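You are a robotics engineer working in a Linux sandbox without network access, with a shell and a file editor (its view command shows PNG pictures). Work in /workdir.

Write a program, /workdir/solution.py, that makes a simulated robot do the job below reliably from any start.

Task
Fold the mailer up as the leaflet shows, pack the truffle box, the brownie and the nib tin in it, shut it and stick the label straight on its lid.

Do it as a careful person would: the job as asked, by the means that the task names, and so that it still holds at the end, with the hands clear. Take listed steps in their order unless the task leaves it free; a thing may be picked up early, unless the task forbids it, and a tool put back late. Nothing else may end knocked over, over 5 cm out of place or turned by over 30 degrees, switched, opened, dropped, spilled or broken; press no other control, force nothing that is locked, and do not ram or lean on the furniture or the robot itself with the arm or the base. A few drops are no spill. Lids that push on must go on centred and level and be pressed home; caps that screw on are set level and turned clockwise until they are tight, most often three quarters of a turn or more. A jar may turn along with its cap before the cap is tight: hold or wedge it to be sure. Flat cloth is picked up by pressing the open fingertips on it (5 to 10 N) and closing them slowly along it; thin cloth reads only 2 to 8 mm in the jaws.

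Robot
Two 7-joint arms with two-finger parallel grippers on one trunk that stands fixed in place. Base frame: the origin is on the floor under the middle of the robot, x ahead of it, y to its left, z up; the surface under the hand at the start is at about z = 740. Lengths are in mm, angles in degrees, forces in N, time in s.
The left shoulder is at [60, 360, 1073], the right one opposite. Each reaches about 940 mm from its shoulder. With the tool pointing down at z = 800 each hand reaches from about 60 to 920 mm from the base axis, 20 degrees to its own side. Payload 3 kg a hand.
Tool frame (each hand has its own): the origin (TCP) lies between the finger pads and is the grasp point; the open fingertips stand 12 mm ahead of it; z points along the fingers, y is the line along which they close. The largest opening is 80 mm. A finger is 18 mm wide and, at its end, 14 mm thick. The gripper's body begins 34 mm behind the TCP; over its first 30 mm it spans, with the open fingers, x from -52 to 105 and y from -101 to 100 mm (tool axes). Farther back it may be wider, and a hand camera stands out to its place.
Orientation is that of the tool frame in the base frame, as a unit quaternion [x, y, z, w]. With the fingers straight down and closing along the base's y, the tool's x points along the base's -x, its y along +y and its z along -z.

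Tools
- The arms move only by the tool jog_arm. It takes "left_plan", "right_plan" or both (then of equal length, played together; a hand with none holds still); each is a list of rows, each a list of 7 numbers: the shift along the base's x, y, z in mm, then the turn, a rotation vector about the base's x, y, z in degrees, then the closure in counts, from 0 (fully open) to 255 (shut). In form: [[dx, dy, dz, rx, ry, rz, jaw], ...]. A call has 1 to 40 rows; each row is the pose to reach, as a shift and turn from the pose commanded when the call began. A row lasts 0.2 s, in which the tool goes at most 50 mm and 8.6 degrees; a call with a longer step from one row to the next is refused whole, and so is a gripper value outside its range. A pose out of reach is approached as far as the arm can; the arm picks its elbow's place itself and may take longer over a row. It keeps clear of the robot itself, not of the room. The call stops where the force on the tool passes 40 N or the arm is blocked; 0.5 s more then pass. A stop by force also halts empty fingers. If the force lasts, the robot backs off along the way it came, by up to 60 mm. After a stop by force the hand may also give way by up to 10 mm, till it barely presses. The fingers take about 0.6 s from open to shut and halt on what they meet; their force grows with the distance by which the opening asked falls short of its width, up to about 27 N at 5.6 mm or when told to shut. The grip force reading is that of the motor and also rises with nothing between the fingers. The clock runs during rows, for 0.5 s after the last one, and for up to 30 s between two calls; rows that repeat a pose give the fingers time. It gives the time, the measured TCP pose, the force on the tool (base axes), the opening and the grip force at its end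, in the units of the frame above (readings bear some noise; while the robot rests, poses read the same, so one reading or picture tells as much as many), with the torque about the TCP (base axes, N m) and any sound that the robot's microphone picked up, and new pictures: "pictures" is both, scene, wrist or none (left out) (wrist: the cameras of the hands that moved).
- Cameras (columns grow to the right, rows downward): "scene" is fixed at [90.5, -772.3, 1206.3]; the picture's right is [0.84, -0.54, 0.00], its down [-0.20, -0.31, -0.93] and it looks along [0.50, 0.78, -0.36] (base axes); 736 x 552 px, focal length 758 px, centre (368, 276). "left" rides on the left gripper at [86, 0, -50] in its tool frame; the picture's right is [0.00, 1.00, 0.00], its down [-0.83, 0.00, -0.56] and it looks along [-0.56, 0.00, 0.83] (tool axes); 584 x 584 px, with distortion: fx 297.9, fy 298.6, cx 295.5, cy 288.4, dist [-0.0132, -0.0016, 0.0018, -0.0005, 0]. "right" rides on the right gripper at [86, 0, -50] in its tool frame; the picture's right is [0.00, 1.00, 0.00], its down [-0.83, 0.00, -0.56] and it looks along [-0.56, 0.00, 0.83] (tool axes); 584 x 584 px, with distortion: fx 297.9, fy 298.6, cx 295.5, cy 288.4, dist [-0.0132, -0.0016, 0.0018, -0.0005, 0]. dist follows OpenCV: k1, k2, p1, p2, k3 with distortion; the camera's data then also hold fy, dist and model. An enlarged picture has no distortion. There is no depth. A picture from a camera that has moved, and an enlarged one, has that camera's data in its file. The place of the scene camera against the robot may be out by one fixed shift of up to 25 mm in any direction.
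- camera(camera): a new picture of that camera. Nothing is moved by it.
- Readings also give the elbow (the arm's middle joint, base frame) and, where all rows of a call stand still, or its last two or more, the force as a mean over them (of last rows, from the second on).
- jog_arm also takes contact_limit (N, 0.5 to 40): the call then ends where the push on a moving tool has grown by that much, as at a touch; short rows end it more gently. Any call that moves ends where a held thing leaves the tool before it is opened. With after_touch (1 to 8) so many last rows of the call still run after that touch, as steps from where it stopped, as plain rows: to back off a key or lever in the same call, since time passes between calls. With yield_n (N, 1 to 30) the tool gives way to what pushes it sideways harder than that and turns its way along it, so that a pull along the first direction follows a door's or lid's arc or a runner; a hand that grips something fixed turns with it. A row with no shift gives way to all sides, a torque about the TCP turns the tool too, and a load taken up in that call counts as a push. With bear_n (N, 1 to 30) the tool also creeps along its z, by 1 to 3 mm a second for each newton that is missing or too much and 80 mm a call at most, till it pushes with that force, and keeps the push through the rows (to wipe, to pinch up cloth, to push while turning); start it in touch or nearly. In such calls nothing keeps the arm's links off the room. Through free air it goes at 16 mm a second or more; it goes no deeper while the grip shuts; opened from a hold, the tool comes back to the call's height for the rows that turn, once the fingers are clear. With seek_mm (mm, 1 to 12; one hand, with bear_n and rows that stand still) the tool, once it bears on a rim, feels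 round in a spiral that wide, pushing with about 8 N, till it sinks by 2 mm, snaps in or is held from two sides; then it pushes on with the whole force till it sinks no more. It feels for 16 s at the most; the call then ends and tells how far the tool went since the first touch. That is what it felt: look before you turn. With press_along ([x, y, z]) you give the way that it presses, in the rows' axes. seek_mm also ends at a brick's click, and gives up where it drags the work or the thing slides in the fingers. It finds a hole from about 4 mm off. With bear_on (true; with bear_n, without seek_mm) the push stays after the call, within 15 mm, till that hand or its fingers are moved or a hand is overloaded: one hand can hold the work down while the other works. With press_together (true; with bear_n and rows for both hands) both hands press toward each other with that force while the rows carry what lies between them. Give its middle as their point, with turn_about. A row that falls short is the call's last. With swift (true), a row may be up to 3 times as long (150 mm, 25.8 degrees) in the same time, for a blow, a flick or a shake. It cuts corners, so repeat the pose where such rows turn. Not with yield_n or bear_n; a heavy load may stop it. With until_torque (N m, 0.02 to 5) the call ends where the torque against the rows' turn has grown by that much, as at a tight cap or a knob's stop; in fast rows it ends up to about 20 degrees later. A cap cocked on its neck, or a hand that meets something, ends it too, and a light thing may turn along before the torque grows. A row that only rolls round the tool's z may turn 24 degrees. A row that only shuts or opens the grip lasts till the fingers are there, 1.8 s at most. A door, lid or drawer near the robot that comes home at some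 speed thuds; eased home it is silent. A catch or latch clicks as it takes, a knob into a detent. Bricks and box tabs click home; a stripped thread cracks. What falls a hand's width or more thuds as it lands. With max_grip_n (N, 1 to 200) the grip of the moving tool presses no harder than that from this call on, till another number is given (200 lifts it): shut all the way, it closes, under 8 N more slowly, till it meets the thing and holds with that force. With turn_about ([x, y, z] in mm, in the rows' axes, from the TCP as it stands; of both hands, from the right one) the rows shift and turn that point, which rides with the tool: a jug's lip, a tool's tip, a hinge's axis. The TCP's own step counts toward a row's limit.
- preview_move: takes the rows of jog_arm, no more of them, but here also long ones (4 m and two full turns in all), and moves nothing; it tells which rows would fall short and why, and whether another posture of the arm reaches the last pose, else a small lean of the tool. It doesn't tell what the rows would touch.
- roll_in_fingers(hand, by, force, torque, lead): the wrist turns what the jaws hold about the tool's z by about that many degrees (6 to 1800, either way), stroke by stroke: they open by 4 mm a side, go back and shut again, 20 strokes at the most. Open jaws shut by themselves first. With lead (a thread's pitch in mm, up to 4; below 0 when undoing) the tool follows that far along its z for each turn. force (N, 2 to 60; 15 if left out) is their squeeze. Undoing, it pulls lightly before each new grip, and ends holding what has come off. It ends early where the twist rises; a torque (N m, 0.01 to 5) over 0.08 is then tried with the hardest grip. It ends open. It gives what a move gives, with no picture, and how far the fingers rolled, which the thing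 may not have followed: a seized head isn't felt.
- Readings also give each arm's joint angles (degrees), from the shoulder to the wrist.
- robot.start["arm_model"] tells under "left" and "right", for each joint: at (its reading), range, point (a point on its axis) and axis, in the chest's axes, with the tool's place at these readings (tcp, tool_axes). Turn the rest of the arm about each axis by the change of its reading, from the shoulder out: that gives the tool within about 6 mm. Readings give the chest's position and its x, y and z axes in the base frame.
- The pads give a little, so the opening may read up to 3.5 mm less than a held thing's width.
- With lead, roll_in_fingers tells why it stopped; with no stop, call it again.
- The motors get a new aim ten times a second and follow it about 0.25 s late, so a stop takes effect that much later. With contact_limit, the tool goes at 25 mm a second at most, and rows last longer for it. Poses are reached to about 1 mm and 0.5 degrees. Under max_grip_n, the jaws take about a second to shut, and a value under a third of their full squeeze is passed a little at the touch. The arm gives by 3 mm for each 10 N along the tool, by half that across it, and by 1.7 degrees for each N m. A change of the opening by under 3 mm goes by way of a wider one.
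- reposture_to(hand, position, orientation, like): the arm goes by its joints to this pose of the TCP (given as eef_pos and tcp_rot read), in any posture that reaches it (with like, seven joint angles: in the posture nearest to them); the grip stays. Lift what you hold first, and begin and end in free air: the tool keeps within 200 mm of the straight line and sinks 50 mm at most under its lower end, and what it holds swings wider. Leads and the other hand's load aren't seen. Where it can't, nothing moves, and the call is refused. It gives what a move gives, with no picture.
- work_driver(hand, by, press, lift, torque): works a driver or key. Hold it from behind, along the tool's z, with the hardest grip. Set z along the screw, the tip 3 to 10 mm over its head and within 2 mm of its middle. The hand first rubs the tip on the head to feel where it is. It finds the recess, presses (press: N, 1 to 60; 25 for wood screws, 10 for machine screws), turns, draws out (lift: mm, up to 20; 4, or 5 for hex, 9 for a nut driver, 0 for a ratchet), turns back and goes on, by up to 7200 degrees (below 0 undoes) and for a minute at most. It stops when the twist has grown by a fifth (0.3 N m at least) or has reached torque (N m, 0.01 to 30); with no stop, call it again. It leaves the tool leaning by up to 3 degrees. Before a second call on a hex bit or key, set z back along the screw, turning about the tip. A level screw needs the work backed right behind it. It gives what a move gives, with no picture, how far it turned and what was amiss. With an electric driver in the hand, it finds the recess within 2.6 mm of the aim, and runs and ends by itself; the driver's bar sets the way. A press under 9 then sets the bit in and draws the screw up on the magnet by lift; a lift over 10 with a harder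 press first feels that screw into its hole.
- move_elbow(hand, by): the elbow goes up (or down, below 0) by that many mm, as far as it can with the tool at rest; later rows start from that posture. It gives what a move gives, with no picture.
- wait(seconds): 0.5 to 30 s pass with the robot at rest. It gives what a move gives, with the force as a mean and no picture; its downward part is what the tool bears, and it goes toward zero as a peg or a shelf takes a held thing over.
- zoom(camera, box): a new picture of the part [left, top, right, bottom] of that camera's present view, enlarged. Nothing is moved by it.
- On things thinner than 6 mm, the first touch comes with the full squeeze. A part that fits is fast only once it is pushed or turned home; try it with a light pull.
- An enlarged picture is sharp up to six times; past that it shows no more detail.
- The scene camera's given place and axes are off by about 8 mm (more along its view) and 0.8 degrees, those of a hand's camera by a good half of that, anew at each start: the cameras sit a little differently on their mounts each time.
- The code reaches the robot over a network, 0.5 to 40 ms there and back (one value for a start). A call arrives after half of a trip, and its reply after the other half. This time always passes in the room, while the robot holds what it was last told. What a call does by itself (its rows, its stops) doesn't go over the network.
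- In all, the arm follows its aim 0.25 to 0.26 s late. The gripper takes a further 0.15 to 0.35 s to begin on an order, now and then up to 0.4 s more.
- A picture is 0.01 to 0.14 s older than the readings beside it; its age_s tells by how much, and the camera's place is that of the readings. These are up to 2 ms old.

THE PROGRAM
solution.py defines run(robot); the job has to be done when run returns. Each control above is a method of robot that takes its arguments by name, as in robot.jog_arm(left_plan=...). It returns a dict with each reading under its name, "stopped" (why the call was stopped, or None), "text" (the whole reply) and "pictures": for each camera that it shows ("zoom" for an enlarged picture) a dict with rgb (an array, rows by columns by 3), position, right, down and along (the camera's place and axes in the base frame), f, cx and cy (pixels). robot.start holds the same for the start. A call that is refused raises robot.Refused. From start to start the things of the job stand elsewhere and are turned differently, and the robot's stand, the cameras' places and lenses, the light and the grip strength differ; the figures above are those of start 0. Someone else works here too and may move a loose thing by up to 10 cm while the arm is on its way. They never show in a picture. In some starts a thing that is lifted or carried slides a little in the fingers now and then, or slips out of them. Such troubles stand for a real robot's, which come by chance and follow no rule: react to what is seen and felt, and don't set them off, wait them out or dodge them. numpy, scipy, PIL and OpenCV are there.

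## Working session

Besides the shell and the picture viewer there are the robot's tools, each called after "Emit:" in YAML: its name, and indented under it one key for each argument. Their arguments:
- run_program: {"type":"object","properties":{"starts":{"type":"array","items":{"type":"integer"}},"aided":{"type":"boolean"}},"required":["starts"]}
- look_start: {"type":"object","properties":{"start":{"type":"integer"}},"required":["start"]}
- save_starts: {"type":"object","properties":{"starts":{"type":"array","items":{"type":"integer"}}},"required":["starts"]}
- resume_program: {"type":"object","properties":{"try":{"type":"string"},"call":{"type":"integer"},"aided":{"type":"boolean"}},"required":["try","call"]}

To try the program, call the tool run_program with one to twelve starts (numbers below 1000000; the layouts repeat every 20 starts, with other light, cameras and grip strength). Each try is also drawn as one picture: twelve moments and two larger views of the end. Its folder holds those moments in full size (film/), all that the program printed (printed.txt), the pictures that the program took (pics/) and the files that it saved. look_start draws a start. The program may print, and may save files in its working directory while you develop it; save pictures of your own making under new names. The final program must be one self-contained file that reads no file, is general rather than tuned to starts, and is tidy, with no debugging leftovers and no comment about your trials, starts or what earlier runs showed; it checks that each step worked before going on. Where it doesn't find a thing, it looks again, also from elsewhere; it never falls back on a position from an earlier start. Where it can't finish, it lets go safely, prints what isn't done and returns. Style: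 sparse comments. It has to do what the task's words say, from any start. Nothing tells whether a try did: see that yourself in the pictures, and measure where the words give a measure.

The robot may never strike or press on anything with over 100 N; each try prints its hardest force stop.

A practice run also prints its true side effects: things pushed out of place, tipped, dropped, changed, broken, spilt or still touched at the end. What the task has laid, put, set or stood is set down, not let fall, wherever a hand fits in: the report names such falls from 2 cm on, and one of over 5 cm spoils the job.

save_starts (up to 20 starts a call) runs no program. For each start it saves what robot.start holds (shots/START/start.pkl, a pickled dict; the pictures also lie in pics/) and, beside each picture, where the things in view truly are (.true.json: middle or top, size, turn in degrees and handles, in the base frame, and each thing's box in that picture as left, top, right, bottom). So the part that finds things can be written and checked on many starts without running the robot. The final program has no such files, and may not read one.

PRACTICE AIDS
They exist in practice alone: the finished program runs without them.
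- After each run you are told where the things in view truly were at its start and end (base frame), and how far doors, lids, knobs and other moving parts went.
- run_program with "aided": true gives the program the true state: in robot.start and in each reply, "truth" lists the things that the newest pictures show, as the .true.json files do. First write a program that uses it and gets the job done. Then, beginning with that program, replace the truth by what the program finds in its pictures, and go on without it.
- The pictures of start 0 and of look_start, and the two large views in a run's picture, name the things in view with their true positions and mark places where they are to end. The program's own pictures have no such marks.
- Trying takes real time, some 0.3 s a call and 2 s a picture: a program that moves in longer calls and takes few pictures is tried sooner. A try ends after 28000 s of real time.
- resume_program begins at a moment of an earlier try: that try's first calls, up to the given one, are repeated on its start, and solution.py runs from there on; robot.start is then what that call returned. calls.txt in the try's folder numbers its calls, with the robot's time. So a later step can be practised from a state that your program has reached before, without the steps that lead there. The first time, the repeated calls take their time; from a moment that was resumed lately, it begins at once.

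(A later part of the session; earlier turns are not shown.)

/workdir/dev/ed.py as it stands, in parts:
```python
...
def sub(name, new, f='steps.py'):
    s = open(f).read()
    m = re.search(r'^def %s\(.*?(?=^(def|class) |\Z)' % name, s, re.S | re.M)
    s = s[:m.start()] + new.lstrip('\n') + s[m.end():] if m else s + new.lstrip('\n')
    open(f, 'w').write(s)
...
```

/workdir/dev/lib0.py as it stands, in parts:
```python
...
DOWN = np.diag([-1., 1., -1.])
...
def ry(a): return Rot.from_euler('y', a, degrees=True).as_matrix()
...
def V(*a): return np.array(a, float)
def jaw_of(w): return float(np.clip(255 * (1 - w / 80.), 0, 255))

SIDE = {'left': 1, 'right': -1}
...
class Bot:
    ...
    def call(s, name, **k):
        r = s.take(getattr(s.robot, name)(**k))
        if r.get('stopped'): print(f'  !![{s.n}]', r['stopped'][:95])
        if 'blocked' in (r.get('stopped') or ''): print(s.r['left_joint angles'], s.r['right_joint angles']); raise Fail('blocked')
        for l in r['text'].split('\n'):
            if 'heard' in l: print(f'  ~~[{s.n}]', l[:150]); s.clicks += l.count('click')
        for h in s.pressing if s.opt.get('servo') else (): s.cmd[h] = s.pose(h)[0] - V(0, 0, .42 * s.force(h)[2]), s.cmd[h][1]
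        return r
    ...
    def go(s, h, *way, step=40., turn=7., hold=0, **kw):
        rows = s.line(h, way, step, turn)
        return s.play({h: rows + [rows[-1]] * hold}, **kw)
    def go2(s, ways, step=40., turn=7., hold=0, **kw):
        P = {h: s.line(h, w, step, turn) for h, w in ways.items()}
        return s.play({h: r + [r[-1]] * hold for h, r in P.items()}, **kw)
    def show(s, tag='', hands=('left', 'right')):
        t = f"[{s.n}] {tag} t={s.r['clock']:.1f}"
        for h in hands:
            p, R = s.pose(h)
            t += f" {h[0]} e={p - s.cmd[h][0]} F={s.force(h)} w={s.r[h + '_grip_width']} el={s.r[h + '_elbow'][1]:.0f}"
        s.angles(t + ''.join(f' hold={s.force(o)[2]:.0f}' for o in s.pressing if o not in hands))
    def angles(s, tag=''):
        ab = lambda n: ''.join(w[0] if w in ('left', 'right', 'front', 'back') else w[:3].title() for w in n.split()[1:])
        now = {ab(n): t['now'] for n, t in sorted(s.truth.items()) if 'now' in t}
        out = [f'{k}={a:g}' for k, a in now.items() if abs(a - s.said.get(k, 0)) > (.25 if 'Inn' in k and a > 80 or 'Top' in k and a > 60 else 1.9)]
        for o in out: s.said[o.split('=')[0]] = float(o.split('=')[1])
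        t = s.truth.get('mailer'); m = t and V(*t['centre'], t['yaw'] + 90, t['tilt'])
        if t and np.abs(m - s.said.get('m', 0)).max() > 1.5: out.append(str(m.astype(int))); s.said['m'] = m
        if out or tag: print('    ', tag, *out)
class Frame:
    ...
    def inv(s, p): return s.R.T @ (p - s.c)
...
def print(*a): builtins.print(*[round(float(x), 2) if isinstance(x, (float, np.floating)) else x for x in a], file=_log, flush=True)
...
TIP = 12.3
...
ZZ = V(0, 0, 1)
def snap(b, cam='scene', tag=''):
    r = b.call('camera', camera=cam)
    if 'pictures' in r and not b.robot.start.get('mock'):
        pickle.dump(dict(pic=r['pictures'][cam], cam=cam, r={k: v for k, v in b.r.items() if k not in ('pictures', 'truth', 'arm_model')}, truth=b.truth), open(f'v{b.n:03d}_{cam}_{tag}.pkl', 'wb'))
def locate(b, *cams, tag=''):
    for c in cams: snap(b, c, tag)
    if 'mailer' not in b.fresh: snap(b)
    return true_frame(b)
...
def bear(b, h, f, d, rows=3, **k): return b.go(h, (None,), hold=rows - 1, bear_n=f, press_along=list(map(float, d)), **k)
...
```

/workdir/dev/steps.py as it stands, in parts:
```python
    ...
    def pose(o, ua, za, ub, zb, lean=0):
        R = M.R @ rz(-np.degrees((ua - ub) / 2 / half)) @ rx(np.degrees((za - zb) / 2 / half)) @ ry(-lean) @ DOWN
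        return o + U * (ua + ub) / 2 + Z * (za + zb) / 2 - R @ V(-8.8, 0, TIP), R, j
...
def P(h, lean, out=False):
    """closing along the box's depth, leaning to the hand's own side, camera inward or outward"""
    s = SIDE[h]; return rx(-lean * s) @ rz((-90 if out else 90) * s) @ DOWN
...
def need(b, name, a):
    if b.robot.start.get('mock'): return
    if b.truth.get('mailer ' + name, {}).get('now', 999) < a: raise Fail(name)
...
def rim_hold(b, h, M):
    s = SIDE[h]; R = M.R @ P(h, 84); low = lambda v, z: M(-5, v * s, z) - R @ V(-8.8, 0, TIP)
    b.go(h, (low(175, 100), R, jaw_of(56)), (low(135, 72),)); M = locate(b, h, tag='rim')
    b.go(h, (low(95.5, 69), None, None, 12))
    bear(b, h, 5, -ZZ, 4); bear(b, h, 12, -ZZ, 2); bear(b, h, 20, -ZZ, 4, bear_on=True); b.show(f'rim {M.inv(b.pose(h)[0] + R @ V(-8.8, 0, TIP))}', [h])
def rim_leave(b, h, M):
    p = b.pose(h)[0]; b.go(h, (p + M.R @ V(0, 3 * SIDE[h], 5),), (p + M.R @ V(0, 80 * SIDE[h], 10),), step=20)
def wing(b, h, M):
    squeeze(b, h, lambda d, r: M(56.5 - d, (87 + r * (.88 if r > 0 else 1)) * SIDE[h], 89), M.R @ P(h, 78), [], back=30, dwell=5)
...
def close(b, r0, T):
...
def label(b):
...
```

View /tmp/leaf.png

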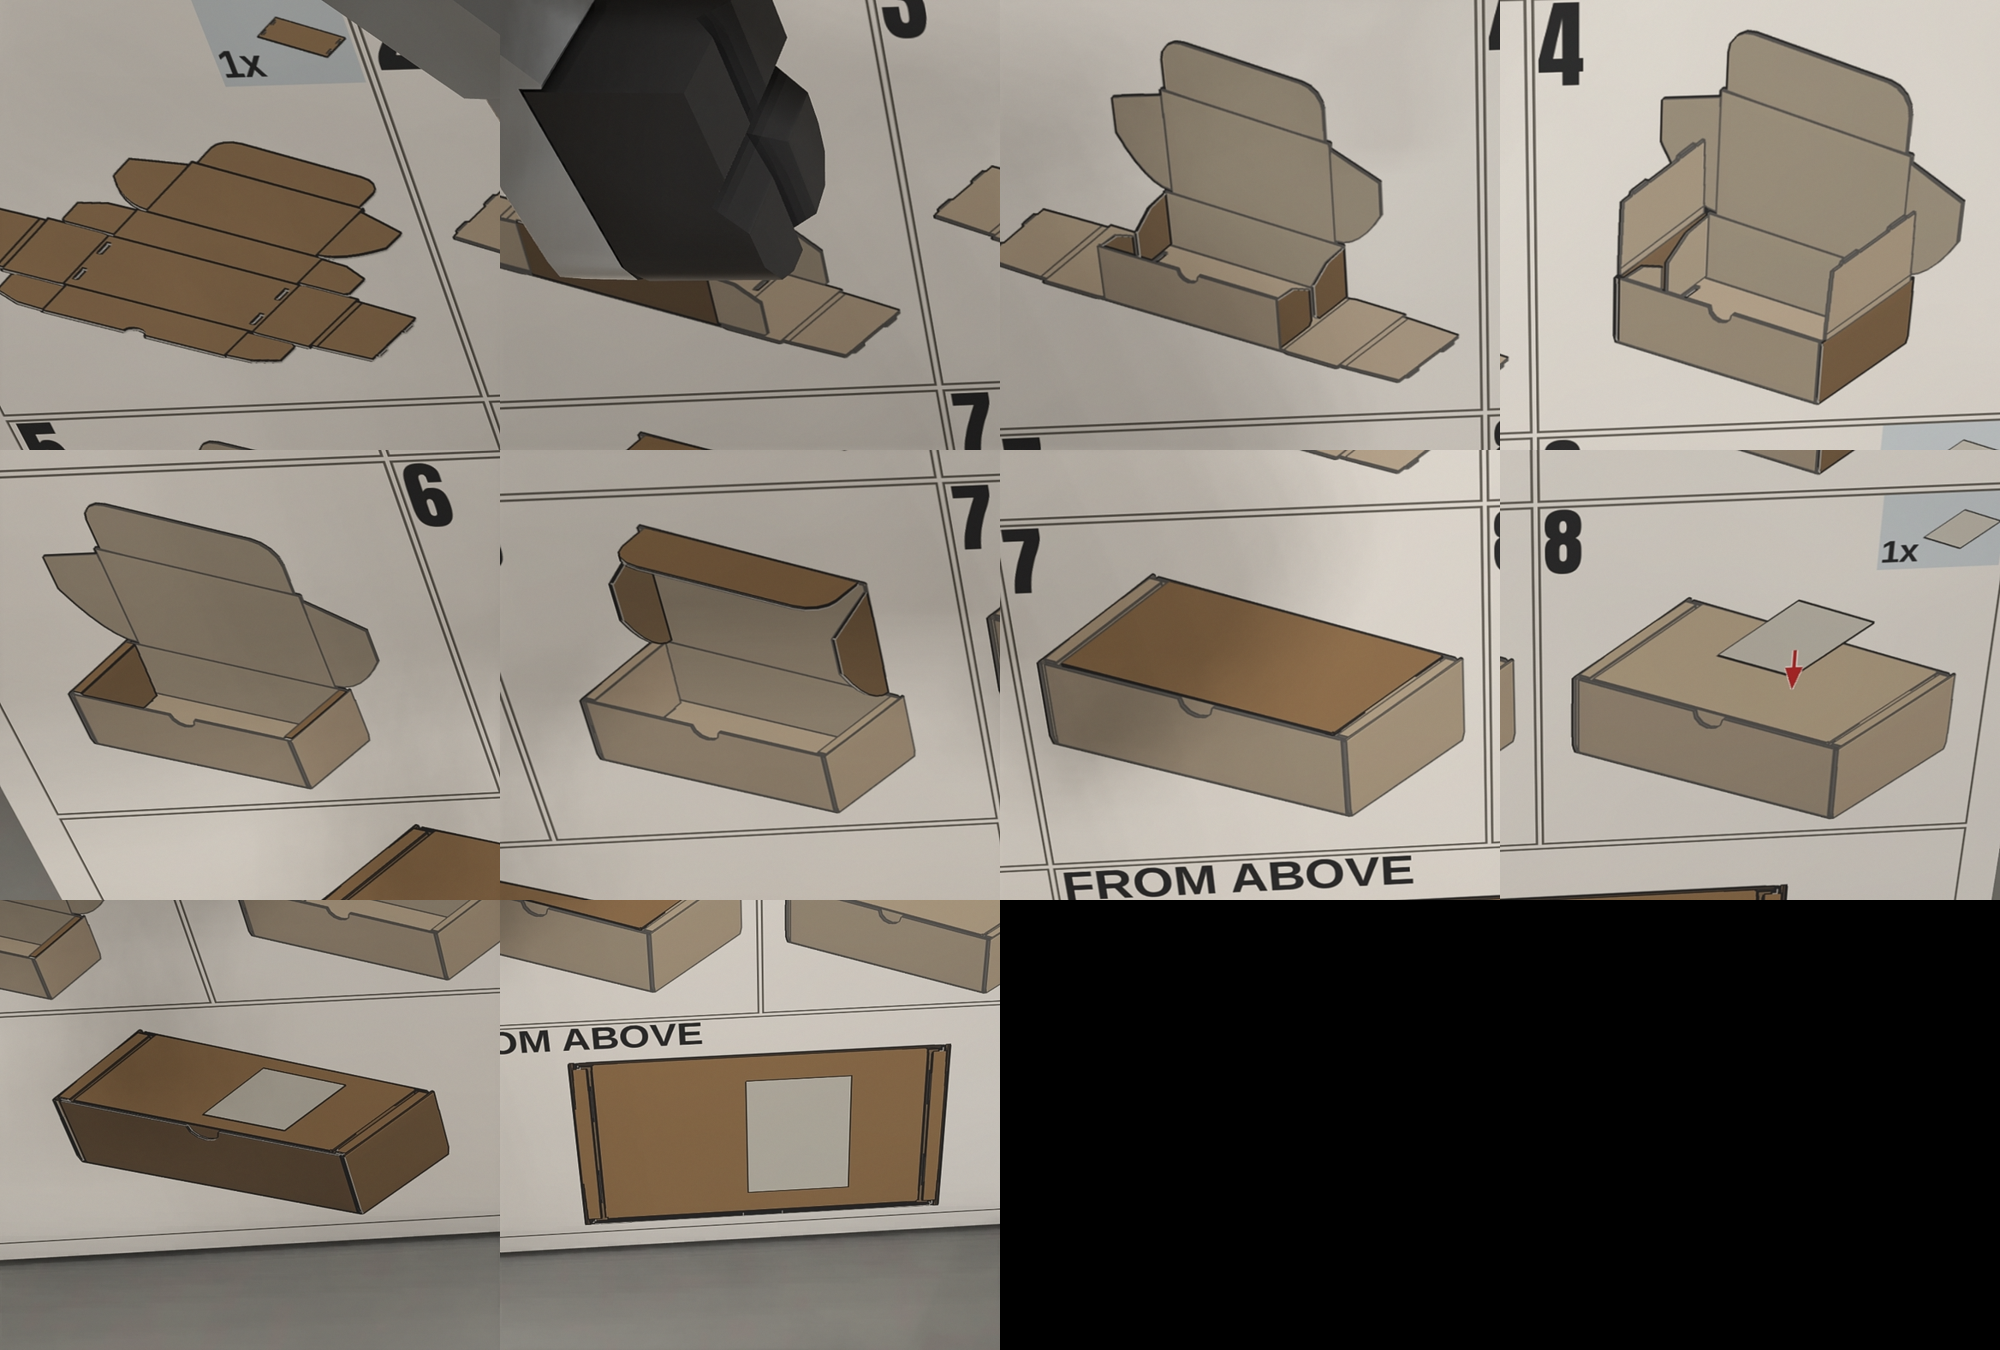

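```bash
cd /workdir/dev; cat ed.py mock.py; cp steps.py steps_041.py
python3 - <<'E'
from ed import *
sub('shut', '''def now(b, name): return b.truth.get('mailer ' + name, {}).get('now', {'back wall': 90, 'tuck flap': 55}.get(name, 0))
def lean_of(b): return now(b, 'lid') + now(b, 'back wall') - 90
def crease(l): return V(56.5 - 109.5 * np.sin(np.radians(l)), 0, 62.5 + 109.5 * np.cos(np.radians(l)))
def tuck(b, h, M, top=114):
    s = SIDE[h]; l0 = lean_of(b)
    def at(l, t, v=70, j=255): Q = ry(-l - t); return M(*(crease(l) + Q @ V(0, v * s, 41 + (v - 70) * .2))), M.R @ Q @ P(h, 77), j
    b.go(h, (M(20, 210 * s, 170),), at(l0, 0, 150, jaw_of(50))); locate(b, h, tag='tuck')
    b.go(h, at(l0, 0, 70, jaw_of(50)), step=20); b.go(h, at(l0, 0), hold=3); b.show('tuck pinched', [h])
    for T in ((5, 60), (65, top)):
        b.go(h, *[at(l0 - t / 10, t) for t in np.linspace(*T, 12)], hold=1); b.show(f't{T}', [h])
    b.call('wait', seconds=b.opt.get('tdwell', 5)); snap(b, 'left', 'tucked'); b.show('held', [h])
    b.go(h, *[at(l0 - (t - 60) / 6, t) for t in np.linspace(top, 62, 9)]); b.show('back', [h])
    b.go(h, at(l0, 62, 70, jaw_of(22)), hold=2); b.go(h, at(l0, 62, 150, jaw_of(22)), (M(40, 220 * s, 170), M.R @ P(h, 78)), step=25); b.angles('tuck rest')
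def shut(b):
    M = locate(b)
    b.go2({h: [(M(-20, 230 * SIDE[h], 150), M.R @ P(h, 30)), (M(0, 200 * SIDE[h], 120), M.R @ P(h, 80))] for h in SIDE})
    rim_hold(b, 'right', M); wing(b, 'left', locate(b)); rim_hold(b, 'left', locate(b)); rim_leave(b, 'right', M)
    tuck(b, 'right', locate(b)); b.go('right', (M(70, -190, 105),)); wing(b, 'right', locate(b))
    print('=== wings done', b.n)
    close(b)
''')
sub('close', '''def close(b, r0=47, v=-10):
    h = 'right'; M = locate(b, 'left', tag='side'); R = M.R @ DOWN; j = jaw_of(30); l0 = lean_of(b); t0 = now(b, 'tuck flap'); print('start', l0, t0)
    e = lambda a: V(-np.sin(np.radians(a)), 0, np.cos(np.radians(a)))
    def at(l, t):
        f = l + t; r, x = (r0, 8.8) if f < 90 else (r0 - 17.6, -8.8)
        return M(*(crease(l) + r * e(f) + 1.5 * e(f - 90) + V(x, v, TIP))), R, j
    def path(*K):
        return [at(*(V(*a) + (V(*c) - a) * k)) for a, c in zip(K, K[1:]) for k in np.linspace(0, 1, int(max(abs(c[0] - a[0]) / 2.5, abs(c[1] - a[1]) / 3.5)) + 2)[1:]]
    b.go(h, (M(20, -220, 200), M.R @ P(h, 30), j), (M(20, -150, 270), R), (at(l0, t0)[0] + 40 * ZZ,)); M = locate(b, h, tag='close')
    b.go(h, at(l0, t0 - 6), step=15)
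    K = [(l0, t0 - 6), (l0 + 10, t0 + 10), (30, 80), (42, 92), (50, 105), (54, 114), (61, 114), (71, 109)]
    for i in range(len(K) - 1): b.go(h, *path(K[i], K[i + 1])); b.show(str(K[i + 1]), [h])
    snap(b, 'left', 'entered')
    b.go(h, (M(-69.5, v, 68 + TIP),), (M(-70, v, 45 + TIP),), step=12); b.show('past', [h])
    b.go(h, (M(-70, v, 22 + TIP),), step=6); b.show('down', [h])
    bear(b, h, 5, -ZZ, 6); bear(b, h, 10, -ZZ, 6); b.show(f'lid {M.inv(b.pose(h)[0])}', [h]); b.call('wait', seconds=b.opt.get('stay', 3))
    b.go(h, (M(-72, v, 60), None, None, 8), (M(-72, v, 150),)); b.angles('free'); b.call('wait', seconds=3); snap(b, h, 'shut'); snap(b, 'left', 'shut'); snap(b); b.angles()
''')
E
cat > e12.py <<'E'
def run(robot):
    b = Bot(robot)
    try:
        if robot.start.get('mock'): b.truth['mailer'].update(centre=[480, 10, 741], yaw=-90)
        snap(b); b.angles()
        shut(b); print('=== shut', b.n); need(b, 'lid', 70); rim_leave(b, 'left', locate(b)); label(b)
    except Fail as e: print('FAIL', e); snap(b, 'left', 'fail'); snap(b, 'right', 'fail')
E
cat lib0.py steps.py e12.py > ../solution.py; python3 mock.py 59 2>&1 | tail -30; sed -n '185,194p' ../runs/041_start59/calls.txt | cut -c1-200
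```

```text
import re
def sub(name, new, f='steps.py'):
    s = open(f).read()
    m = re.search(r'^def %s\(.*?(?=^(def|class) |\Z)' % name, s, re.S | re.M)
    s = s[:m.start()] + new.lstrip('\n') + s[m.end():] if m else s + new.lstrip('\n')
    open(f, 'w').write(s)
def rep(a, b, f='steps.py'):
    s = open(f).read(); assert a in s, a; open(f, 'w').write(s.replace(a, b))
"""dry run: python3 mock.py [start]; checks step limits, reach, hand/hand and hand/table gaps"""
import sys, json, glob, pickle, os, numpy as np
from scipy.spatial.transform import Rotation as Rot
from scipy.spatial import cKDTree
import kin
def boxpts(x, y, z, d=9):
    g = [np.linspace(a, b, max(2, int(abs(b - a) / d) + 1)) for a, b in (x, y, z)]
    P = np.stack(np.meshgrid(*g, indexing='ij'), -1); m = np.ones(P.shape[:3], bool); m[1:-1, 1:-1, 1:-1] = False
    return P[m]
BODY = np.vstack([boxpts((-20, 20), (-85, 85), (-60, -34)), boxpts((-20, 20), (-100, 100), (-60, -41)), boxpts((-31, 31), (-100, 100), (-100, -64)), boxpts((-52, -29), (-20, 20), (-110, -43)), boxpts((73, 110), (-15, 15), (-82, -44)), boxpts((-42, 42), (-42, 42), (-260, -100), 14)])
class Robot:
    class Refused(Exception): pass
    def __init__(s, k):
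        s.start = pickle.load(open(f'/workdir/shots/{k}/start.pkl', 'rb')); T = {}
        for f in glob.glob(f'/workdir/shots/{k}/pics/*.true.json'):
            for t in json.load(open(f))['things']: T[t['name']] = t
        for n in ('left lid wing', 'right lid wing', 'left inner wall', 'right inner wall'): T.setdefault('mailer ' + n, dict(name='mailer ' + n, centre=[0, 0, 0]))
        s.T = T; s.start['mock'] = 1; s.start['truth'] = list(T.values()); s.r = dict(s.start); s.r['left_mean force'] = s.r['right_mean force'] = [0, 0, 0]; s.n = 0
        s.q = {h: s.r[h + '_joint angles'] for h in ('left', 'right')}; s.on = {}
    def pose(s, h): return np.array(s.r[h + '_eef_pos']), Rot.from_quat(s.r[h + '_tcp_rot'])
    def out(s, t=0.): s.n += 1; s.r = dict(s.r, stopped=None, text='', clock=s.r['clock'] + t); return s.r
    def jog_arm(s, **k):
        s.r = dict(s.r); p0 = {h: s.pose(h) for h in s.q}; notes = {}
        plans = {h: k[h + '_plan'] for h in s.q if h + '_plan' in k}; n = len(next(iter(plans.values()))); assert 1 <= n <= 40
        for i in range(n):
            for h, rows in plans.items():
                a = np.array(rows[i]); p, R = p0[h][0] + a[:3], Rot.from_rotvec(np.radians(a[3:6])) * p0[h][1]; q, Q = s.pose(h)
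                d = np.degrees((R * Q.inv()).as_rotvec()); lim = 24 if np.linalg.norm(np.cross(d, R.as_matrix()[:, 2])) < .05 else 8.6
                f = 3 if k.get('swift') else 1
                assert np.linalg.norm(p - q) <= 50 * f and np.linalg.norm(d) <= lim * f and 0 <= a[6] <= 255, (s.n + 1, i, p - q, d)
                s.r[h + '_eef_pos'] = list(p); s.r[h + '_tcp_rot'] = list(R.as_quat()); s.r[h + '_grip_width'] = max(2.7, 80 * (1 - a[6] / 255))
                s.r[h + '_contact_force'] = list(-k['bear_n'] * np.array(k.get('press_along', R.as_matrix()[:, 2]))) if 'bear_n' in k else [0, 0, 0]
                if i % 3 == 2 or i == n - 1:
                    s.q[h], e, m, _ = kin.ik(h, p, R.as_matrix(), s.q[h], 25)
                    if e > 2: s.q[h], e, m, _ = kin.ik(h, p, R.as_matrix(), [*kin.AM[h]['at'][:6], s.q[h][6]], 80)
                    if e > 2: notes[h[0] + ' reach'] = f'{e:.0f} {p.round()} {s.q[h].round()}'
            W = [s.pose(h)[1].apply(BODY) + s.pose(h)[0] for h in s.q]
            g = cKDTree(W[0]).query(W[1], distance_upper_bound=30)[0].min()
            if g < 12: notes['hands'] = min(int(g), notes.get('hands', 99))
            z = min(w[:, 2].min() for w in W) - 740
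            if z < 6: notes['table'] = min(int(z), notes.get('table', 99))
        if notes: print(s.n + 1, notes)
        return s.out(.2 * n + .5)
    def reposture_to(s, hand, position, orientation, like=None):
        s.r = dict(s.r); s.r[hand + '_eef_pos'] = position; s.r[hand + '_tcp_rot'] = orientation; s.q[hand] = like or s.q[hand]; return s.out(3)
    def camera(s, **k): return s.out()
    def zoom(s, **k): return s.out()
    def wait(s, seconds): return s.out(seconds)
if __name__ == '__main__':
    for k in sys.argv[1:] or ['19']:
        src = open('/workdir/solution.py').read(); os.makedirs('/tmp/mock', exist_ok=True); os.chdir('/tmp/mock')
        G = {}; exec(compile(src, 'solution.py', 'exec'), G); r = Robot(int(k))
        if 'carry' in G:
            c0 = G['carry']
            def carry(b, h, M, T, *a, **kw):
                c0(b, h, M, T, *a, **kw); r.T['mailer'].update(centre=list(T.c), yaw=T.yaw - 90)
            G['carry'] = carry
        if 'drag' in G:
            d0 = G['drag']
            def drag(b, M, T):
                d0(b, M, T); r.T['mailer'].update(centre=list(T.c), yaw=T.yaw - 90)
            G['drag'] = drag
        print('--- start', k); G['run'](r); print(r.n, 'calls', round(r.r['clock']), 's', [l.strip() for l in open('log.txt') if '===' in l or 'FAIL' in l])
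--- start 59
81 calls 119 s ['=== wings done 37', '=== shut 59', '=== label down 75']
185 310.0 s jog_arm
186 313.5 s jog_arm
187 313.5 s camera
188 315.4 s jog_arm
189 317.1 s jog_arm
190 320.2 s jog_arm
191 325.8 s jog_arm
192 326.9 s jog_arm
193 326.9 s camera
194 328.2 s jog_arm
```

Emit:
resume_program:
  try: "041_start59"
  call: 190
  aided: true

```text
start 59: the program ran to its end; ended at 417 s after 61 calls; force stops 0; side effects: post box left roll is still touched; picture: runs/042_start59/film.png
truly, at the start (base frame, mm): mailer middle [503.0, 12.0, 741.0], turned -96.0 degrees; truffle box middle [825.0, 436.0, 770.0], turned -135.0 degrees; mailer inside top [507.0, 11.0, 743.0], turned -96.0 degrees; brownie middle [765.0, 376.0, 761.0], turned -132.0 degrees; nib tin middle [707.0, 318.0, 763.0], turned -45.0 degrees; label middle [711.0, -360.0, 815.0], turned -76.0 degrees; mailer left inner wall middle [525.0, 207.0, 741.0], turned to 0.0 degrees (shut 90.0, open 0.0); small beech board middle [765.0, 376.0, 746.0], turned -45.0 degrees; mailer left wall top middle [521.0, 174.0, 741.0], turned to 0.0 degrees (shut 90.0, open 0.0); mailer left outer wall middle [517.0, 140.0, 741.0], turned to -0.0 degrees (shut 90.0, open 0.0); mailer right back ear middle [575.0, -117.0, 741.0], turned to 0.0 degrees (shut 90.0, open 0.0); mailer right outer wall middle [489.0, -117.0, 741.0], turned to -0.0 degrees (shut 90.0, open 0.0); mailer right wall top middle [485.0, -150.0, 741.0], turned to 0.0 degrees (shut 90.0, open 0.0); mailer left back ear middle [601.0, 121.0, 741.0], turned to 0.0 degrees (shut 90.0, open 0.0); mailer right inner wall middle [481.0, -183.0, 741.0], turned to 0.0 degrees (shut 90.0, open 0.0); mailer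 right lid wing middle [663.0, -116.0, 741.0], turned to 0.0 degrees (shut 90.0, open 0.0)
truly, at the end (base frame, mm): mailer middle [479.0, 8.0, 741.0], turned -90.0 degrees; truffle box middle [479.0, 49.0, 761.0], turned -89.0 degrees; mailer inside top [483.0, 8.0, 743.0], turned -90.0 degrees; brownie middle [478.0, 9.0, 752.0], turned -90.0 degrees; nib tin middle [481.0, -31.0, 754.0], turned -90.0 degrees; label middle [711.0, -360.0, 815.0], turned -76.0 degrees; mailer left wall top middle [479.0, 102.0, 803.0], turned to 88.9 degrees (shut 90.0, open 0.0); mailer left outer wall middle [479.0, 106.0, 772.0], turned to 90.4 degrees (shut 90.0, open 0.0); mailer left inner wall middle [479.0, 99.0, 773.0], turned to 90.4 degrees (shut 90.0, open 0.0); mailer left lid wing middle [506.0, 93.0, 855.0], turned to 93.1 degrees (shut 90.0, open 0.0); mailer tuck flap middle [496.0, 8.0, 918.0], turned to 70.5 degrees (shut 90.0, open 0.0); mailer front wall middle [422.0, 8.0, 772.0], turned to 89.5 degrees (shut 90.0, open 0.0); mailer lid middle [528.0, 8.0, 857.0], turned to 5.1 degrees (shut 90.0, open 0.0); mailer back wall middle [535.0, 8.0, 772.0], turned to 91.2 degrees (shut 90.0, open 0.0); mailer right lid wing middle [506.0, -78.0, 855.0], turned to 94.1 degrees (shut 90.0, open 0.0); mailer right wall top middle [479.0, -88.0, 803.0], turned to 88.3 degrees (shut 90.0, open 0.0)
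truly, parts that move: mailer left inner wall turns from 90 (shut) to 0 (open) degrees: 0 at the start, 0 to 109.7 on the way, 90.4 at the end; mailer left wall top turns from 90 (shut) to 0 (open) degrees: 0 at the start, -0.4 to 96.1 on the way, 88.9 at the end; mailer left outer wall turns from 90 (shut) to 0 (open) degrees: -0 at the start, -0.1 to 90.5 on the way, 90.4 at the end; mailer right back ear turns from 90 (shut) to 0 (open) degrees: 0 at the start, -39.6 to 172 on the way, 89.5 at the end; mailer right outer wall turns from 90 (shut) to 0 (open) degrees: -0 at the start, -0 to 90.5 on the way, 89.6 at the end; mailer right wall top turns from 90 (shut) to 0 (open) degrees: 0 at the start, 0 to 91.4 on the way, 88.3 at the end; mailer left back ear turns from 90 (shut) to 0 (open) degrees: 0 at the start, -39.6 to 172 on the way, 90.1 at the end; mailer right inner wall turns from 90 (shut) to 0 (open) degrees: 0 at the start, 0 to 109.9 on the way, 91 at the end
```

```bash
cd /workdir; ./L | cut -c1-240
```

```text
/workdir/runs/042_start59
      fWal=89.7 lbEar=89.6 lfEar=89.5 lInnWal=90.6 lOutWal=89.5 lWalTop=88.8 rLidWin=4.3 [480   7 741   0   0]
     [8] rim [ -5.2 -93.7  63.8] t=330.9 r e=[0.  0.  8.7] F=[-2.5 -1.6 20.6] w=55.6 el=-248 bWal=84.5 rbEar=90.2 rfEar=89.5 rInnWal=90.7 rOutWal=90.4 rWalTop=88.6
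      lLidWin=93.2
     [19] rim [-4.6 94.2 63.5] t=346.6 l e=[0.  0.  7.6] F=[-1.5  0.5 18.1] w=55.8 el=395 hold=18
     [24] tuck pinched t=353.7 r e=[-0.  -0.4 -0.1] F=[ 0.  -0.5  0.3] w=2.3 el=-275 hold=19 bWal=88.7 Lid=-3.7
     [25] t(5, 60) t=356.9 r e=[ 0.  -0.7  0.6] F=[-0.3 -0.4  5.4] w=2.5 el=-272 hold=20 bWal=84.2 TucFla=56.3
     [26] t(65, 114) t=360.0 r e=[-0.2 -0.4  2.1] F=[-2.6 -1.8  6.6] w=2.6 el=-245 hold=19 Lid=-7.6 rLidWin=-3.7 TucFla=110.1
     [28] held t=365.5 r e=[-0.  -0.3  2. ] F=[-1.9 -1.4  5.9] w=2.6 el=-245 hold=19
     [29] back t=367.8 r e=[ 0.1 -0.7 -0.2] F=[0.7 0.8 3.2] w=2.6 el=-274 hold=20 Lid=3.1 rLidWin=1.3 TucFla=59
     tuck rest Lid=1.1
      rLidWin=94.2
=== wings done 37
start -4.8 58.8
     [42] (5.199999999999989, 68.8) t=392.1 r e=[-0.1  0.7 -0.9] F=[ 0.7 -0.4  1.2] w=29.4 el=-243 hold=20 bWal=87.7 Lid=6.6 TucFla=72.2
     [43] (30, 80) t=394.6 r e=[ 0.5 -0.9 -1. ] F=[-0.7 -1.1  2.3] w=29.4 el=-242 hold=19 Lid=21.8 TucFla=91.4
     [44] (42, 92) t=396.8 r e=[ 0.8 -0.1 -1.1] F=[0.4 0.7 0.5] w=29.4 el=-231 hold=19 Lid=6.6 TucFla=73.5
     [45] (50, 105) t=398.1 r e=[ 0.8 -0.3 -0.6] F=[-1.9  0.8  3. ] w=29.4 el=-220 hold=19 TucFla=93.5
     [46] (54, 114) t=399.3 r e=[ 0.4 -0.1  0.4] F=[-0.5  1.3  3.3] w=29.4 el=-216 hold=18 Lid=8.9 TucFla=105.3
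     [47] (61, 114) t=400.4 r e=[ 0.2 -0.2  0.8] F=[-0.8  1.5  3.9] w=29.4 el=-213 hold=19 Lid=14 TucFla=117.8
     [48] (71, 109) t=401.9 r e=[ 0.9 -0.5 -0.3] F=[-1.3 -1.   2.7] w=29.4 el=-198 hold=19 rWalTop=88.3 TucFla=129.8
     [50] past t=403.2 r e=[ 0.2 -0.2 -0.2] F=[0.5 0.6 0.1] w=29.4 el=-185 hold=19 rInnWal=91
     [51] down t=404.5 r e=[ 0.4 -0.5 -1.8] F=[-1.1  0.1  0.6] w=29.4 el=-172 hold=20
     [53] lid [-69.6 -10.3  28.2] t=407.9 r e=[0.  0.  4.5] F=[-2.4 -1.8 10.8] w=29.4 el=-169 hold=19
     free bWal=91.2 Lid=5.1 TucFla=70.5
=== shut 59
FAIL lid
```

```bash
cd /workdir/dev
python3 - <<'E'
from ed import *
sub('close', '''def close(b, v=-20):
    h = 'right'; M = locate(b, 'left', tag='side'); R = M.R @ P(h, 0); l0 = lean_of(b); t0 = now(b, 'tuck flap'); print('start', l0, t0)
    e = lambda a: V(-np.sin(np.radians(a)), 0, np.cos(np.radians(a)))
    def behind(l, q, w): return M(*(crease(l) - q * e(l) + 1.5 * e(l - 90) + V(-w / 2, v, TIP))), R, jaw_of(w)
    def roof(l, t, w=56):
        f = l + t; d = V(-w, 0, 0) - 1.5 * (e(f - 90) - e(l - 90))
        return behind(l, np.linalg.solve(np.c_[e(l), e(f)][::2], d[::2])[0], w)
    def path(a, c): return [roof(*(V(*a) + (V(*c) - a) * k)) for k in np.linspace(0, 1, int(max(abs(c[0] - a[0]) / 2, abs(c[1] - a[1]) / 4)) + 2)[1:]]
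    p = behind(-12, 8, 80)[0]
    b.go(h, (M(40, -220, 200), M.R @ P(h, 40), 0), (M(45, -150, 250), R), (p + 70 * ZZ,)); M = locate(b, h, tag='close'); R = M.R @ P(h, 0)
    b.go(h, *[behind(l, np.interp(l, [10, 50], [8, 14]), 80) for l in range(-12, 51, 4)], step=20); b.show('50', [h])
    b.go(h, *[behind(50, 14, w) for w in (74, 68, 62, 56, 56)]); b.show('w56', [h])
    K = [(50, 56), (51, 75), (52, 90), (54, 105), (55, 114), (60, 114), (67, 109)]
    for i in range(len(K) - 1): b.go(h, *path(K[i], K[i + 1])); b.show(str(K[i + 1]), [h])
    snap(b, 'left', 'entered')
    b.go(h, *[behind(l, q, 56) for l, q in ((69, 50), (71, 42), (74, 34), (78, 28), (82, 25))]); b.show('82', [h])
    b.go(h, *[behind(l, 24, 56) for l in (84, 86, 88)]); b.show('88', [h])
    bear(b, h, 5, -ZZ, 4); bear(b, h, 10, -ZZ, 4); b.show(f'lid {M.inv(b.pose(h)[0])}', [h]); b.call('wait', seconds=b.opt.get('stay', 3))
    b.go(h, (b.cmd[h][0] + 20 * ZZ, None, None, 8), (b.cmd[h][0] + 80 * ZZ,)); b.angles('free'); b.call('wait', seconds=3); snap(b, h, 'shut'); snap(b, 'left', 'shut'); snap(b); b.angles()
''')
E
cat lib0.py steps.py e12.py > ../solution.py; python3 mock.py 59 2>&1 | tail -30
```

```text
--- start 59
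39 {'r reach': '5 [519. -10. 984.] [ 59.  11. -22. 118.   6.  51. 118.]'}
41 {'r reach': '3 [426. -10. 880.] [ 86.  15. -41. 136.  18.  34. 118.]'}
42 {'r reach': '2 [436. -10. 877.] [ 82.  16. -38. 134.  18.  34. 118.]'}
55 {'r reach': '7 [423. -10. 899.] [ 84.  11. -39. 136.  12.  36. 118.]'}
81 calls 119 s ['=== wings done 37', '=== shut 59', '=== label down 75']
```

Emit:
resume_program:
  try: "041_start59"
  call: 190
  aided: true

```text
start 59: the program ran to its end; ended at 444 s after 81 calls; force stops 0; side effects: post label is still touched; picture: runs/043_start59/film.png
truly, at the start (base frame, mm): mailer middle [503.0, 12.0, 741.0], turned -96.0 degrees; truffle box middle [825.0, 436.0, 770.0], turned -135.0 degrees; mailer inside top [507.0, 11.0, 743.0], turned -96.0 degrees; brownie middle [765.0, 376.0, 761.0], turned -132.0 degrees; nib tin middle [707.0, 318.0, 763.0], turned -45.0 degrees; label middle [711.0, -360.0, 815.0], turned -76.0 degrees; mailer left inner wall middle [525.0, 207.0, 741.0], turned to 0.0 degrees (shut 90.0, open 0.0); small beech board middle [765.0, 376.0, 746.0], turned -45.0 degrees; mailer left wall top middle [521.0, 174.0, 741.0], turned to 0.0 degrees (shut 90.0, open 0.0); mailer left outer wall middle [517.0, 140.0, 741.0], turned to -0.0 degrees (shut 90.0, open 0.0); mailer right back ear middle [575.0, -117.0, 741.0], turned to 0.0 degrees (shut 90.0, open 0.0); mailer right outer wall middle [489.0, -117.0, 741.0], turned to -0.0 degrees (shut 90.0, open 0.0); mailer right wall top middle [485.0, -150.0, 741.0], turned to 0.0 degrees (shut 90.0, open 0.0); mailer left back ear middle [601.0, 121.0, 741.0], turned to 0.0 degrees (shut 90.0, open 0.0); mailer right inner wall middle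 [481.0, -183.0, 741.0], turned to 0.0 degrees (shut 90.0, open 0.0); mailer right lid wing middle [663.0, -116.0, 741.0], turned to 0.0 degrees (shut 90.0, open 0.0)
truly, at the end (base frame, mm): mailer middle [479.0, 14.0, 741.0], turned -91.0 degrees; label middle [477.0, -61.0, 868.0], turned -91.0 degrees; mailer left wall top middle [481.0, 110.0, 803.0], turned to 88.9 degrees (shut 90.0, open 0.0); mailer right wall top middle [477.0, -81.0, 803.0], turned to 85.2 degrees (shut 90.0, open 0.0); mailer left outer wall middle [481.0, 113.0, 772.0], turned to 89.5 degrees (shut 90.0, open 0.0); mailer left inner wall middle [481.0, 106.0, 773.0], turned to 90.4 degrees (shut 90.0, open 0.0); mailer left lid wing middle [481.0, 100.0, 778.0], turned to 93.0 degrees (shut 90.0, open 0.0); mailer right lid wing middle [478.0, -71.0, 778.0], turned to 94.0 degrees (shut 90.0, open 0.0); mailer right front ear middle [445.0, -80.0, 771.0], turned to 89.6 degrees (shut 90.0, open 0.0); mailer right inner wall middle [477.0, -77.0, 773.0], turned to 94.1 degrees (shut 90.0, open 0.0); mailer right outer wall middle [477.0, -84.0, 772.0], turned to 89.6 degrees (shut 90.0, open 0.0); mailer lid middle [479.0, 14.0, 800.0], turned to 91.1 degrees (shut 90.0, open 0.0); mailer front wall middle [422.0, 16.0, 772.0], turned to 88.7 degrees (shut 90.0, open 0.0); mailer tuck flap middle [425.0, 16.0, 771.0], turned to 88.5 degrees (shut 90.0, open 0.0); mailer back wall middle [535.0, 13.0, 772.0], turned to 91.3 degrees (shut 90.0, open 0.0); small beech board middle [765.0, 376.0, 746.0], turned -45.0 degrees
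truly, parts that move: mailer left inner wall turns from 90 (shut) to 0 (open) degrees: 0 at the start, 0 to 90.7 on the way, 90.4 at the end; mailer left wall top turns from 90 (shut) to 0 (open) degrees: 0 at the start, 0 to 88.9 on the way, 88.9 at the end; mailer left outer wall turns from 90 (shut) to 0 (open) degrees: -0 at the start, -0 to 90.4 on the way, 89.5 at the end; mailer right back ear turns from 90 (shut) to 0 (open) degrees: 0 at the start, 0 to 90.7 on the way, 89.5 at the end; mailer right outer wall turns from 90 (shut) to 0 (open) degrees: -0 at the start, -0 to 90.4 on the way, 89.6 at the end; mailer right wall top turns from 90 (shut) to 0 (open) degrees: 0 at the start, 0 to 88.6 on the way, 85.2 at the end; mailer left back ear turns from 90 (shut) to 0 (open) degrees: 0 at the start, 0 to 90.3 on the way, 90.3 at the end; mailer right inner wall turns from 90 (shut) to 0 (open) degrees: 0 at the start, 0 to 94.1 on the way, 94.1 at the end
```

```bash
cd /workdir; ./L | cut -c1-330 | sed -n '/wings done/,$p'
```

```text
=== wings done 37
start -4.8 58.6
     [41] 50 t=391.2 r e=[ 1.1 -0.7  0.4] F=[0.9 0.9 1.9] w=80.0 el=-209 hold=19 bWal=88.1 Lid=45.6
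     [42] w56 t=392.7 r e=[ 1.1 -0.4 -0.7] F=[ 1.7 -0.3  1. ] w=56.2 el=-190 hold=20 Lid=47.9
     [43] (51, 75) t=394.2 r e=[ 0.4 -0.2  0.5] F=[-0.9 -0.3  1.6] w=56.2 el=-176 hold=20 TucFla=78.2
     [44] (52, 90) t=395.5 r e=[-0.6 -0.2  0.1] F=[-2.3 -0.3  2.1] w=56.3 el=-173 hold=20 Lid=50.1 TucFla=91
     [45] (54, 105) t=396.8 r e=[-0.3  0.   0.7] F=[-2.3  1.1  3. ] w=56.5 el=-165 hold=20 TucFla=105.6
     [46] (55, 114) t=397.9 r e=[-0.8  0.   0.1] F=[-3.7  0.9  3.1] w=56.4 el=-165 hold=20 Lid=53.8 TucFla=113.7
     [47] (60, 114) t=399.0 r e=[ 0.6 -0.2  2. ] F=[-2.3 -1.   7.1] w=56.5 el=-163 hold=19
     [48] (67, 109) t=400.3 r e=[ 2.  -0.2  2.7] F=[0.1 0.1 5.7] w=57.1 el=-162 hold=19 Lid=60.2 TucFla=111.7
     [50] 82 t=401.9 r e=[ 1.   0.1 -0.5] F=[ 1.1 -0.3  1.1] w=56.1 el=-163 hold=20 Lid=80.6 rInnWal=91.4 TucFla=97.5 [478   7 741  -1   0]
     [51] 88 t=403.0 r e=[ 0.5 -0.9 -0.4] F=[-0.1  0.1  1.8] w=56.4 el=-161 hold=20 Lid=86.7 TucFla=92.7
     [53] lid [-56.5 -20.8  72.3] t=405.6 r e=[0.  0.  3.2] F=[-2.6 -1.   7.6] w=55.9 el=-156 hold=19 Lid=91.2 rWalTop=87.9 TucFla=88.4
     free bWal=91.2
=== shut 59
     [65] shut t=426.5 r e=[1.5 0.3 5.9] F=[-1.2  2.1 14.6] w=0.4 el=-402
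{'name': 'label', 'centre': [616.0, -386.0, 874.0], 'size': [56.0, 80.0, 0.0], 'yaw': -78.0, 'tilt': 33, 'foot_top_z': [857.0, 891.0]}
label [  1.5 -26.   81. ] {'name': 'label', 'centre': [479.0, -19.0, 821.0], 'size': [56.0, 80.0, 0.0], 'yaw': -93.0, 'tilt': 34, 'foot_top_z': [804.0, 839.0]}
     [72] z25 t=435.6 r e=[ 0.3 -0.8  0.2] F=[ 0.8 -2.3  3.5] w=0.3 el=-265 rInnWal=92.6 rWalTop=86.7 [478   9 741  -1   0]
[  1.4 -23.   77. ] 31
     [73] z22 t=436.9 r e=[ 0.1 -0.4 -0.4] F=[ 0.4 -1.1  3.6] w=0.3 el=-262 rInnWal=93.4 rWalTop=85.9 [479  12 741  -1   0]
[  1.4 -22.   75. ] 27
     [74] z19.5 t=438.2 r e=[ 0.4 -0.6 -0.2] F=[-0.2 -1.7  1.9] w=0.3 el=-262 rInnWal=93.9 rWalTop=85.4
[  1.4 -22.   74. ] 24
=== label down 75
     [78] out t=442.9 r e=[ 0.7 -0.2 -1.3] F=[ 0.6  0.6 -0.5] w=6.7 el=-281 [479  14 741  -1   0]
[  2.1 -63.   76. ] {'name': 'label', 'centre': [479.0, -56.0, 816.0], 'size': [56.0, 80.0, 0.0], 'yaw': -93.0, 'tilt': 28, 'foot_top_z': [802.0, 830.0]}
[  0.2 -68.  128. ] {'name': 'label', 'centre': [477.0, -61.0, 868.0], 'size': [56.0, 80.0, 0.0], 'yaw': -91.0, 'tilt': 39, 'foot_top_z': [841.0, 895.0]}
```

```bash
cd /workdir; cat dev/mont.py; ls runs/043_start59/*.pkl runs/043_start59/film | tr '\n' ' '; python3 - <<'E'
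import pickle,glob,numpy as np
from PIL import Image
fs=[f for f in sorted(glob.glob('/workdir/runs/043_start59/v*.pkl')) if any(k in f for k in('label','feeder','shut','entered'))]
print(fs)
ims=[pickle.load(open(f,'rb'))['pic']['rgb'] for f in fs]
W=4;H=(len(ims)+3)//4
o=np.zeros((H*500,W*500,3),np.uint8)
for i,im in enumerate(ims): o[i//W*500:i//W*500+500,i%W*500:i%W*500+500]=np.array(Image.fromarray(np.asarray(im,np.uint8)).resize((500,500)))
Image.fromarray(o).save('/tmp/m.png')
E
```

```text
import sys, cv2, numpy as np
out, cols, scale = sys.argv[1], int(sys.argv[2]), float(sys.argv[3])
ims = [cv2.resize(cv2.imread(f), None, fx=scale, fy=scale, interpolation=cv2.INTER_AREA) for f in sys.argv[4:]]
h = max(i.shape[0] for i in ims); w = max(i.shape[1] for i in ims)
rows = (len(ims) + cols - 1) // cols
M = np.zeros((rows * h, cols * w, 3), np.uint8)
for k, (i, f) in enumerate(zip(ims, sys.argv[4:])):
    y, x = k // cols * h, k % cols * w
    M[y:y + i.shape[0], x:x + i.shape[1]] = i
    cv2.putText(M, f.split('/')[-1][:-4], (x + 3, y + 14), 0, .45, (0, 255, 255), 1)
cv2.imwrite(out, M)
runs/043_start59/v001_scene_.pkl runs/043_start59/v004_right_rim.pkl runs/043_start59/v015_left_rim.pkl runs/043_start59/v022_right_tuck.pkl runs/043_start59/v028_left_tucked.pkl runs/043_start59/v038_left_side.pkl runs/043_start59/v040_right_close.pkl runs/043_start59/v049_left_entered.pkl runs/043_start59/v057_right_shut.pkl runs/043_start59/v058_left_shut.pkl runs/043_start59/v059_scene_.pkl runs/043_start59/v062_right_feeder.pkl runs/043_start59/v068_right_label.pkl runs/043_start59/v070_right_label.pkl runs/043_start59/v071_left_label.pkl runs/043_start59/v075_right_label.pkl runs/043_start59/v077_right_label.pkl runs/043_start59/v079_right_label.pkl runs/043_start59/v081_right_label.pkl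  runs/043_start59/film: 00_316s.png 01_319s.png 02_319s.png 03_337s.png 04_357s.png 05_377s.png 06_377s.png 07_398s.png 08_414s.png 09_437s.png 10_437s.png 11_444s.png ['/workdir/runs/043_start59/v049_left_entered.pkl', '/workdir/runs/043_start59/v057_right_shut.pkl', '/workdir/runs/043_start59/v058_left_shut.pkl', '/workdir/runs/043_start59/v062_right_feeder.pkl', '/workdir/runs/043_start59/v068_right_label.pkl', '/workdir/runs/043_start59/v070_right_label.pkl', '/workdir/runs/043_start59/v071_left_label.pkl', '/workdir/runs/043_start59/v075_right_label.pkl', '/workdir/runs/043_start59/v077_right_label.pkl', '/workdir/runs/043_start59/v079_right_label.pkl', '/workdir/runs/043_start59/v081_right_label.pkl']
```

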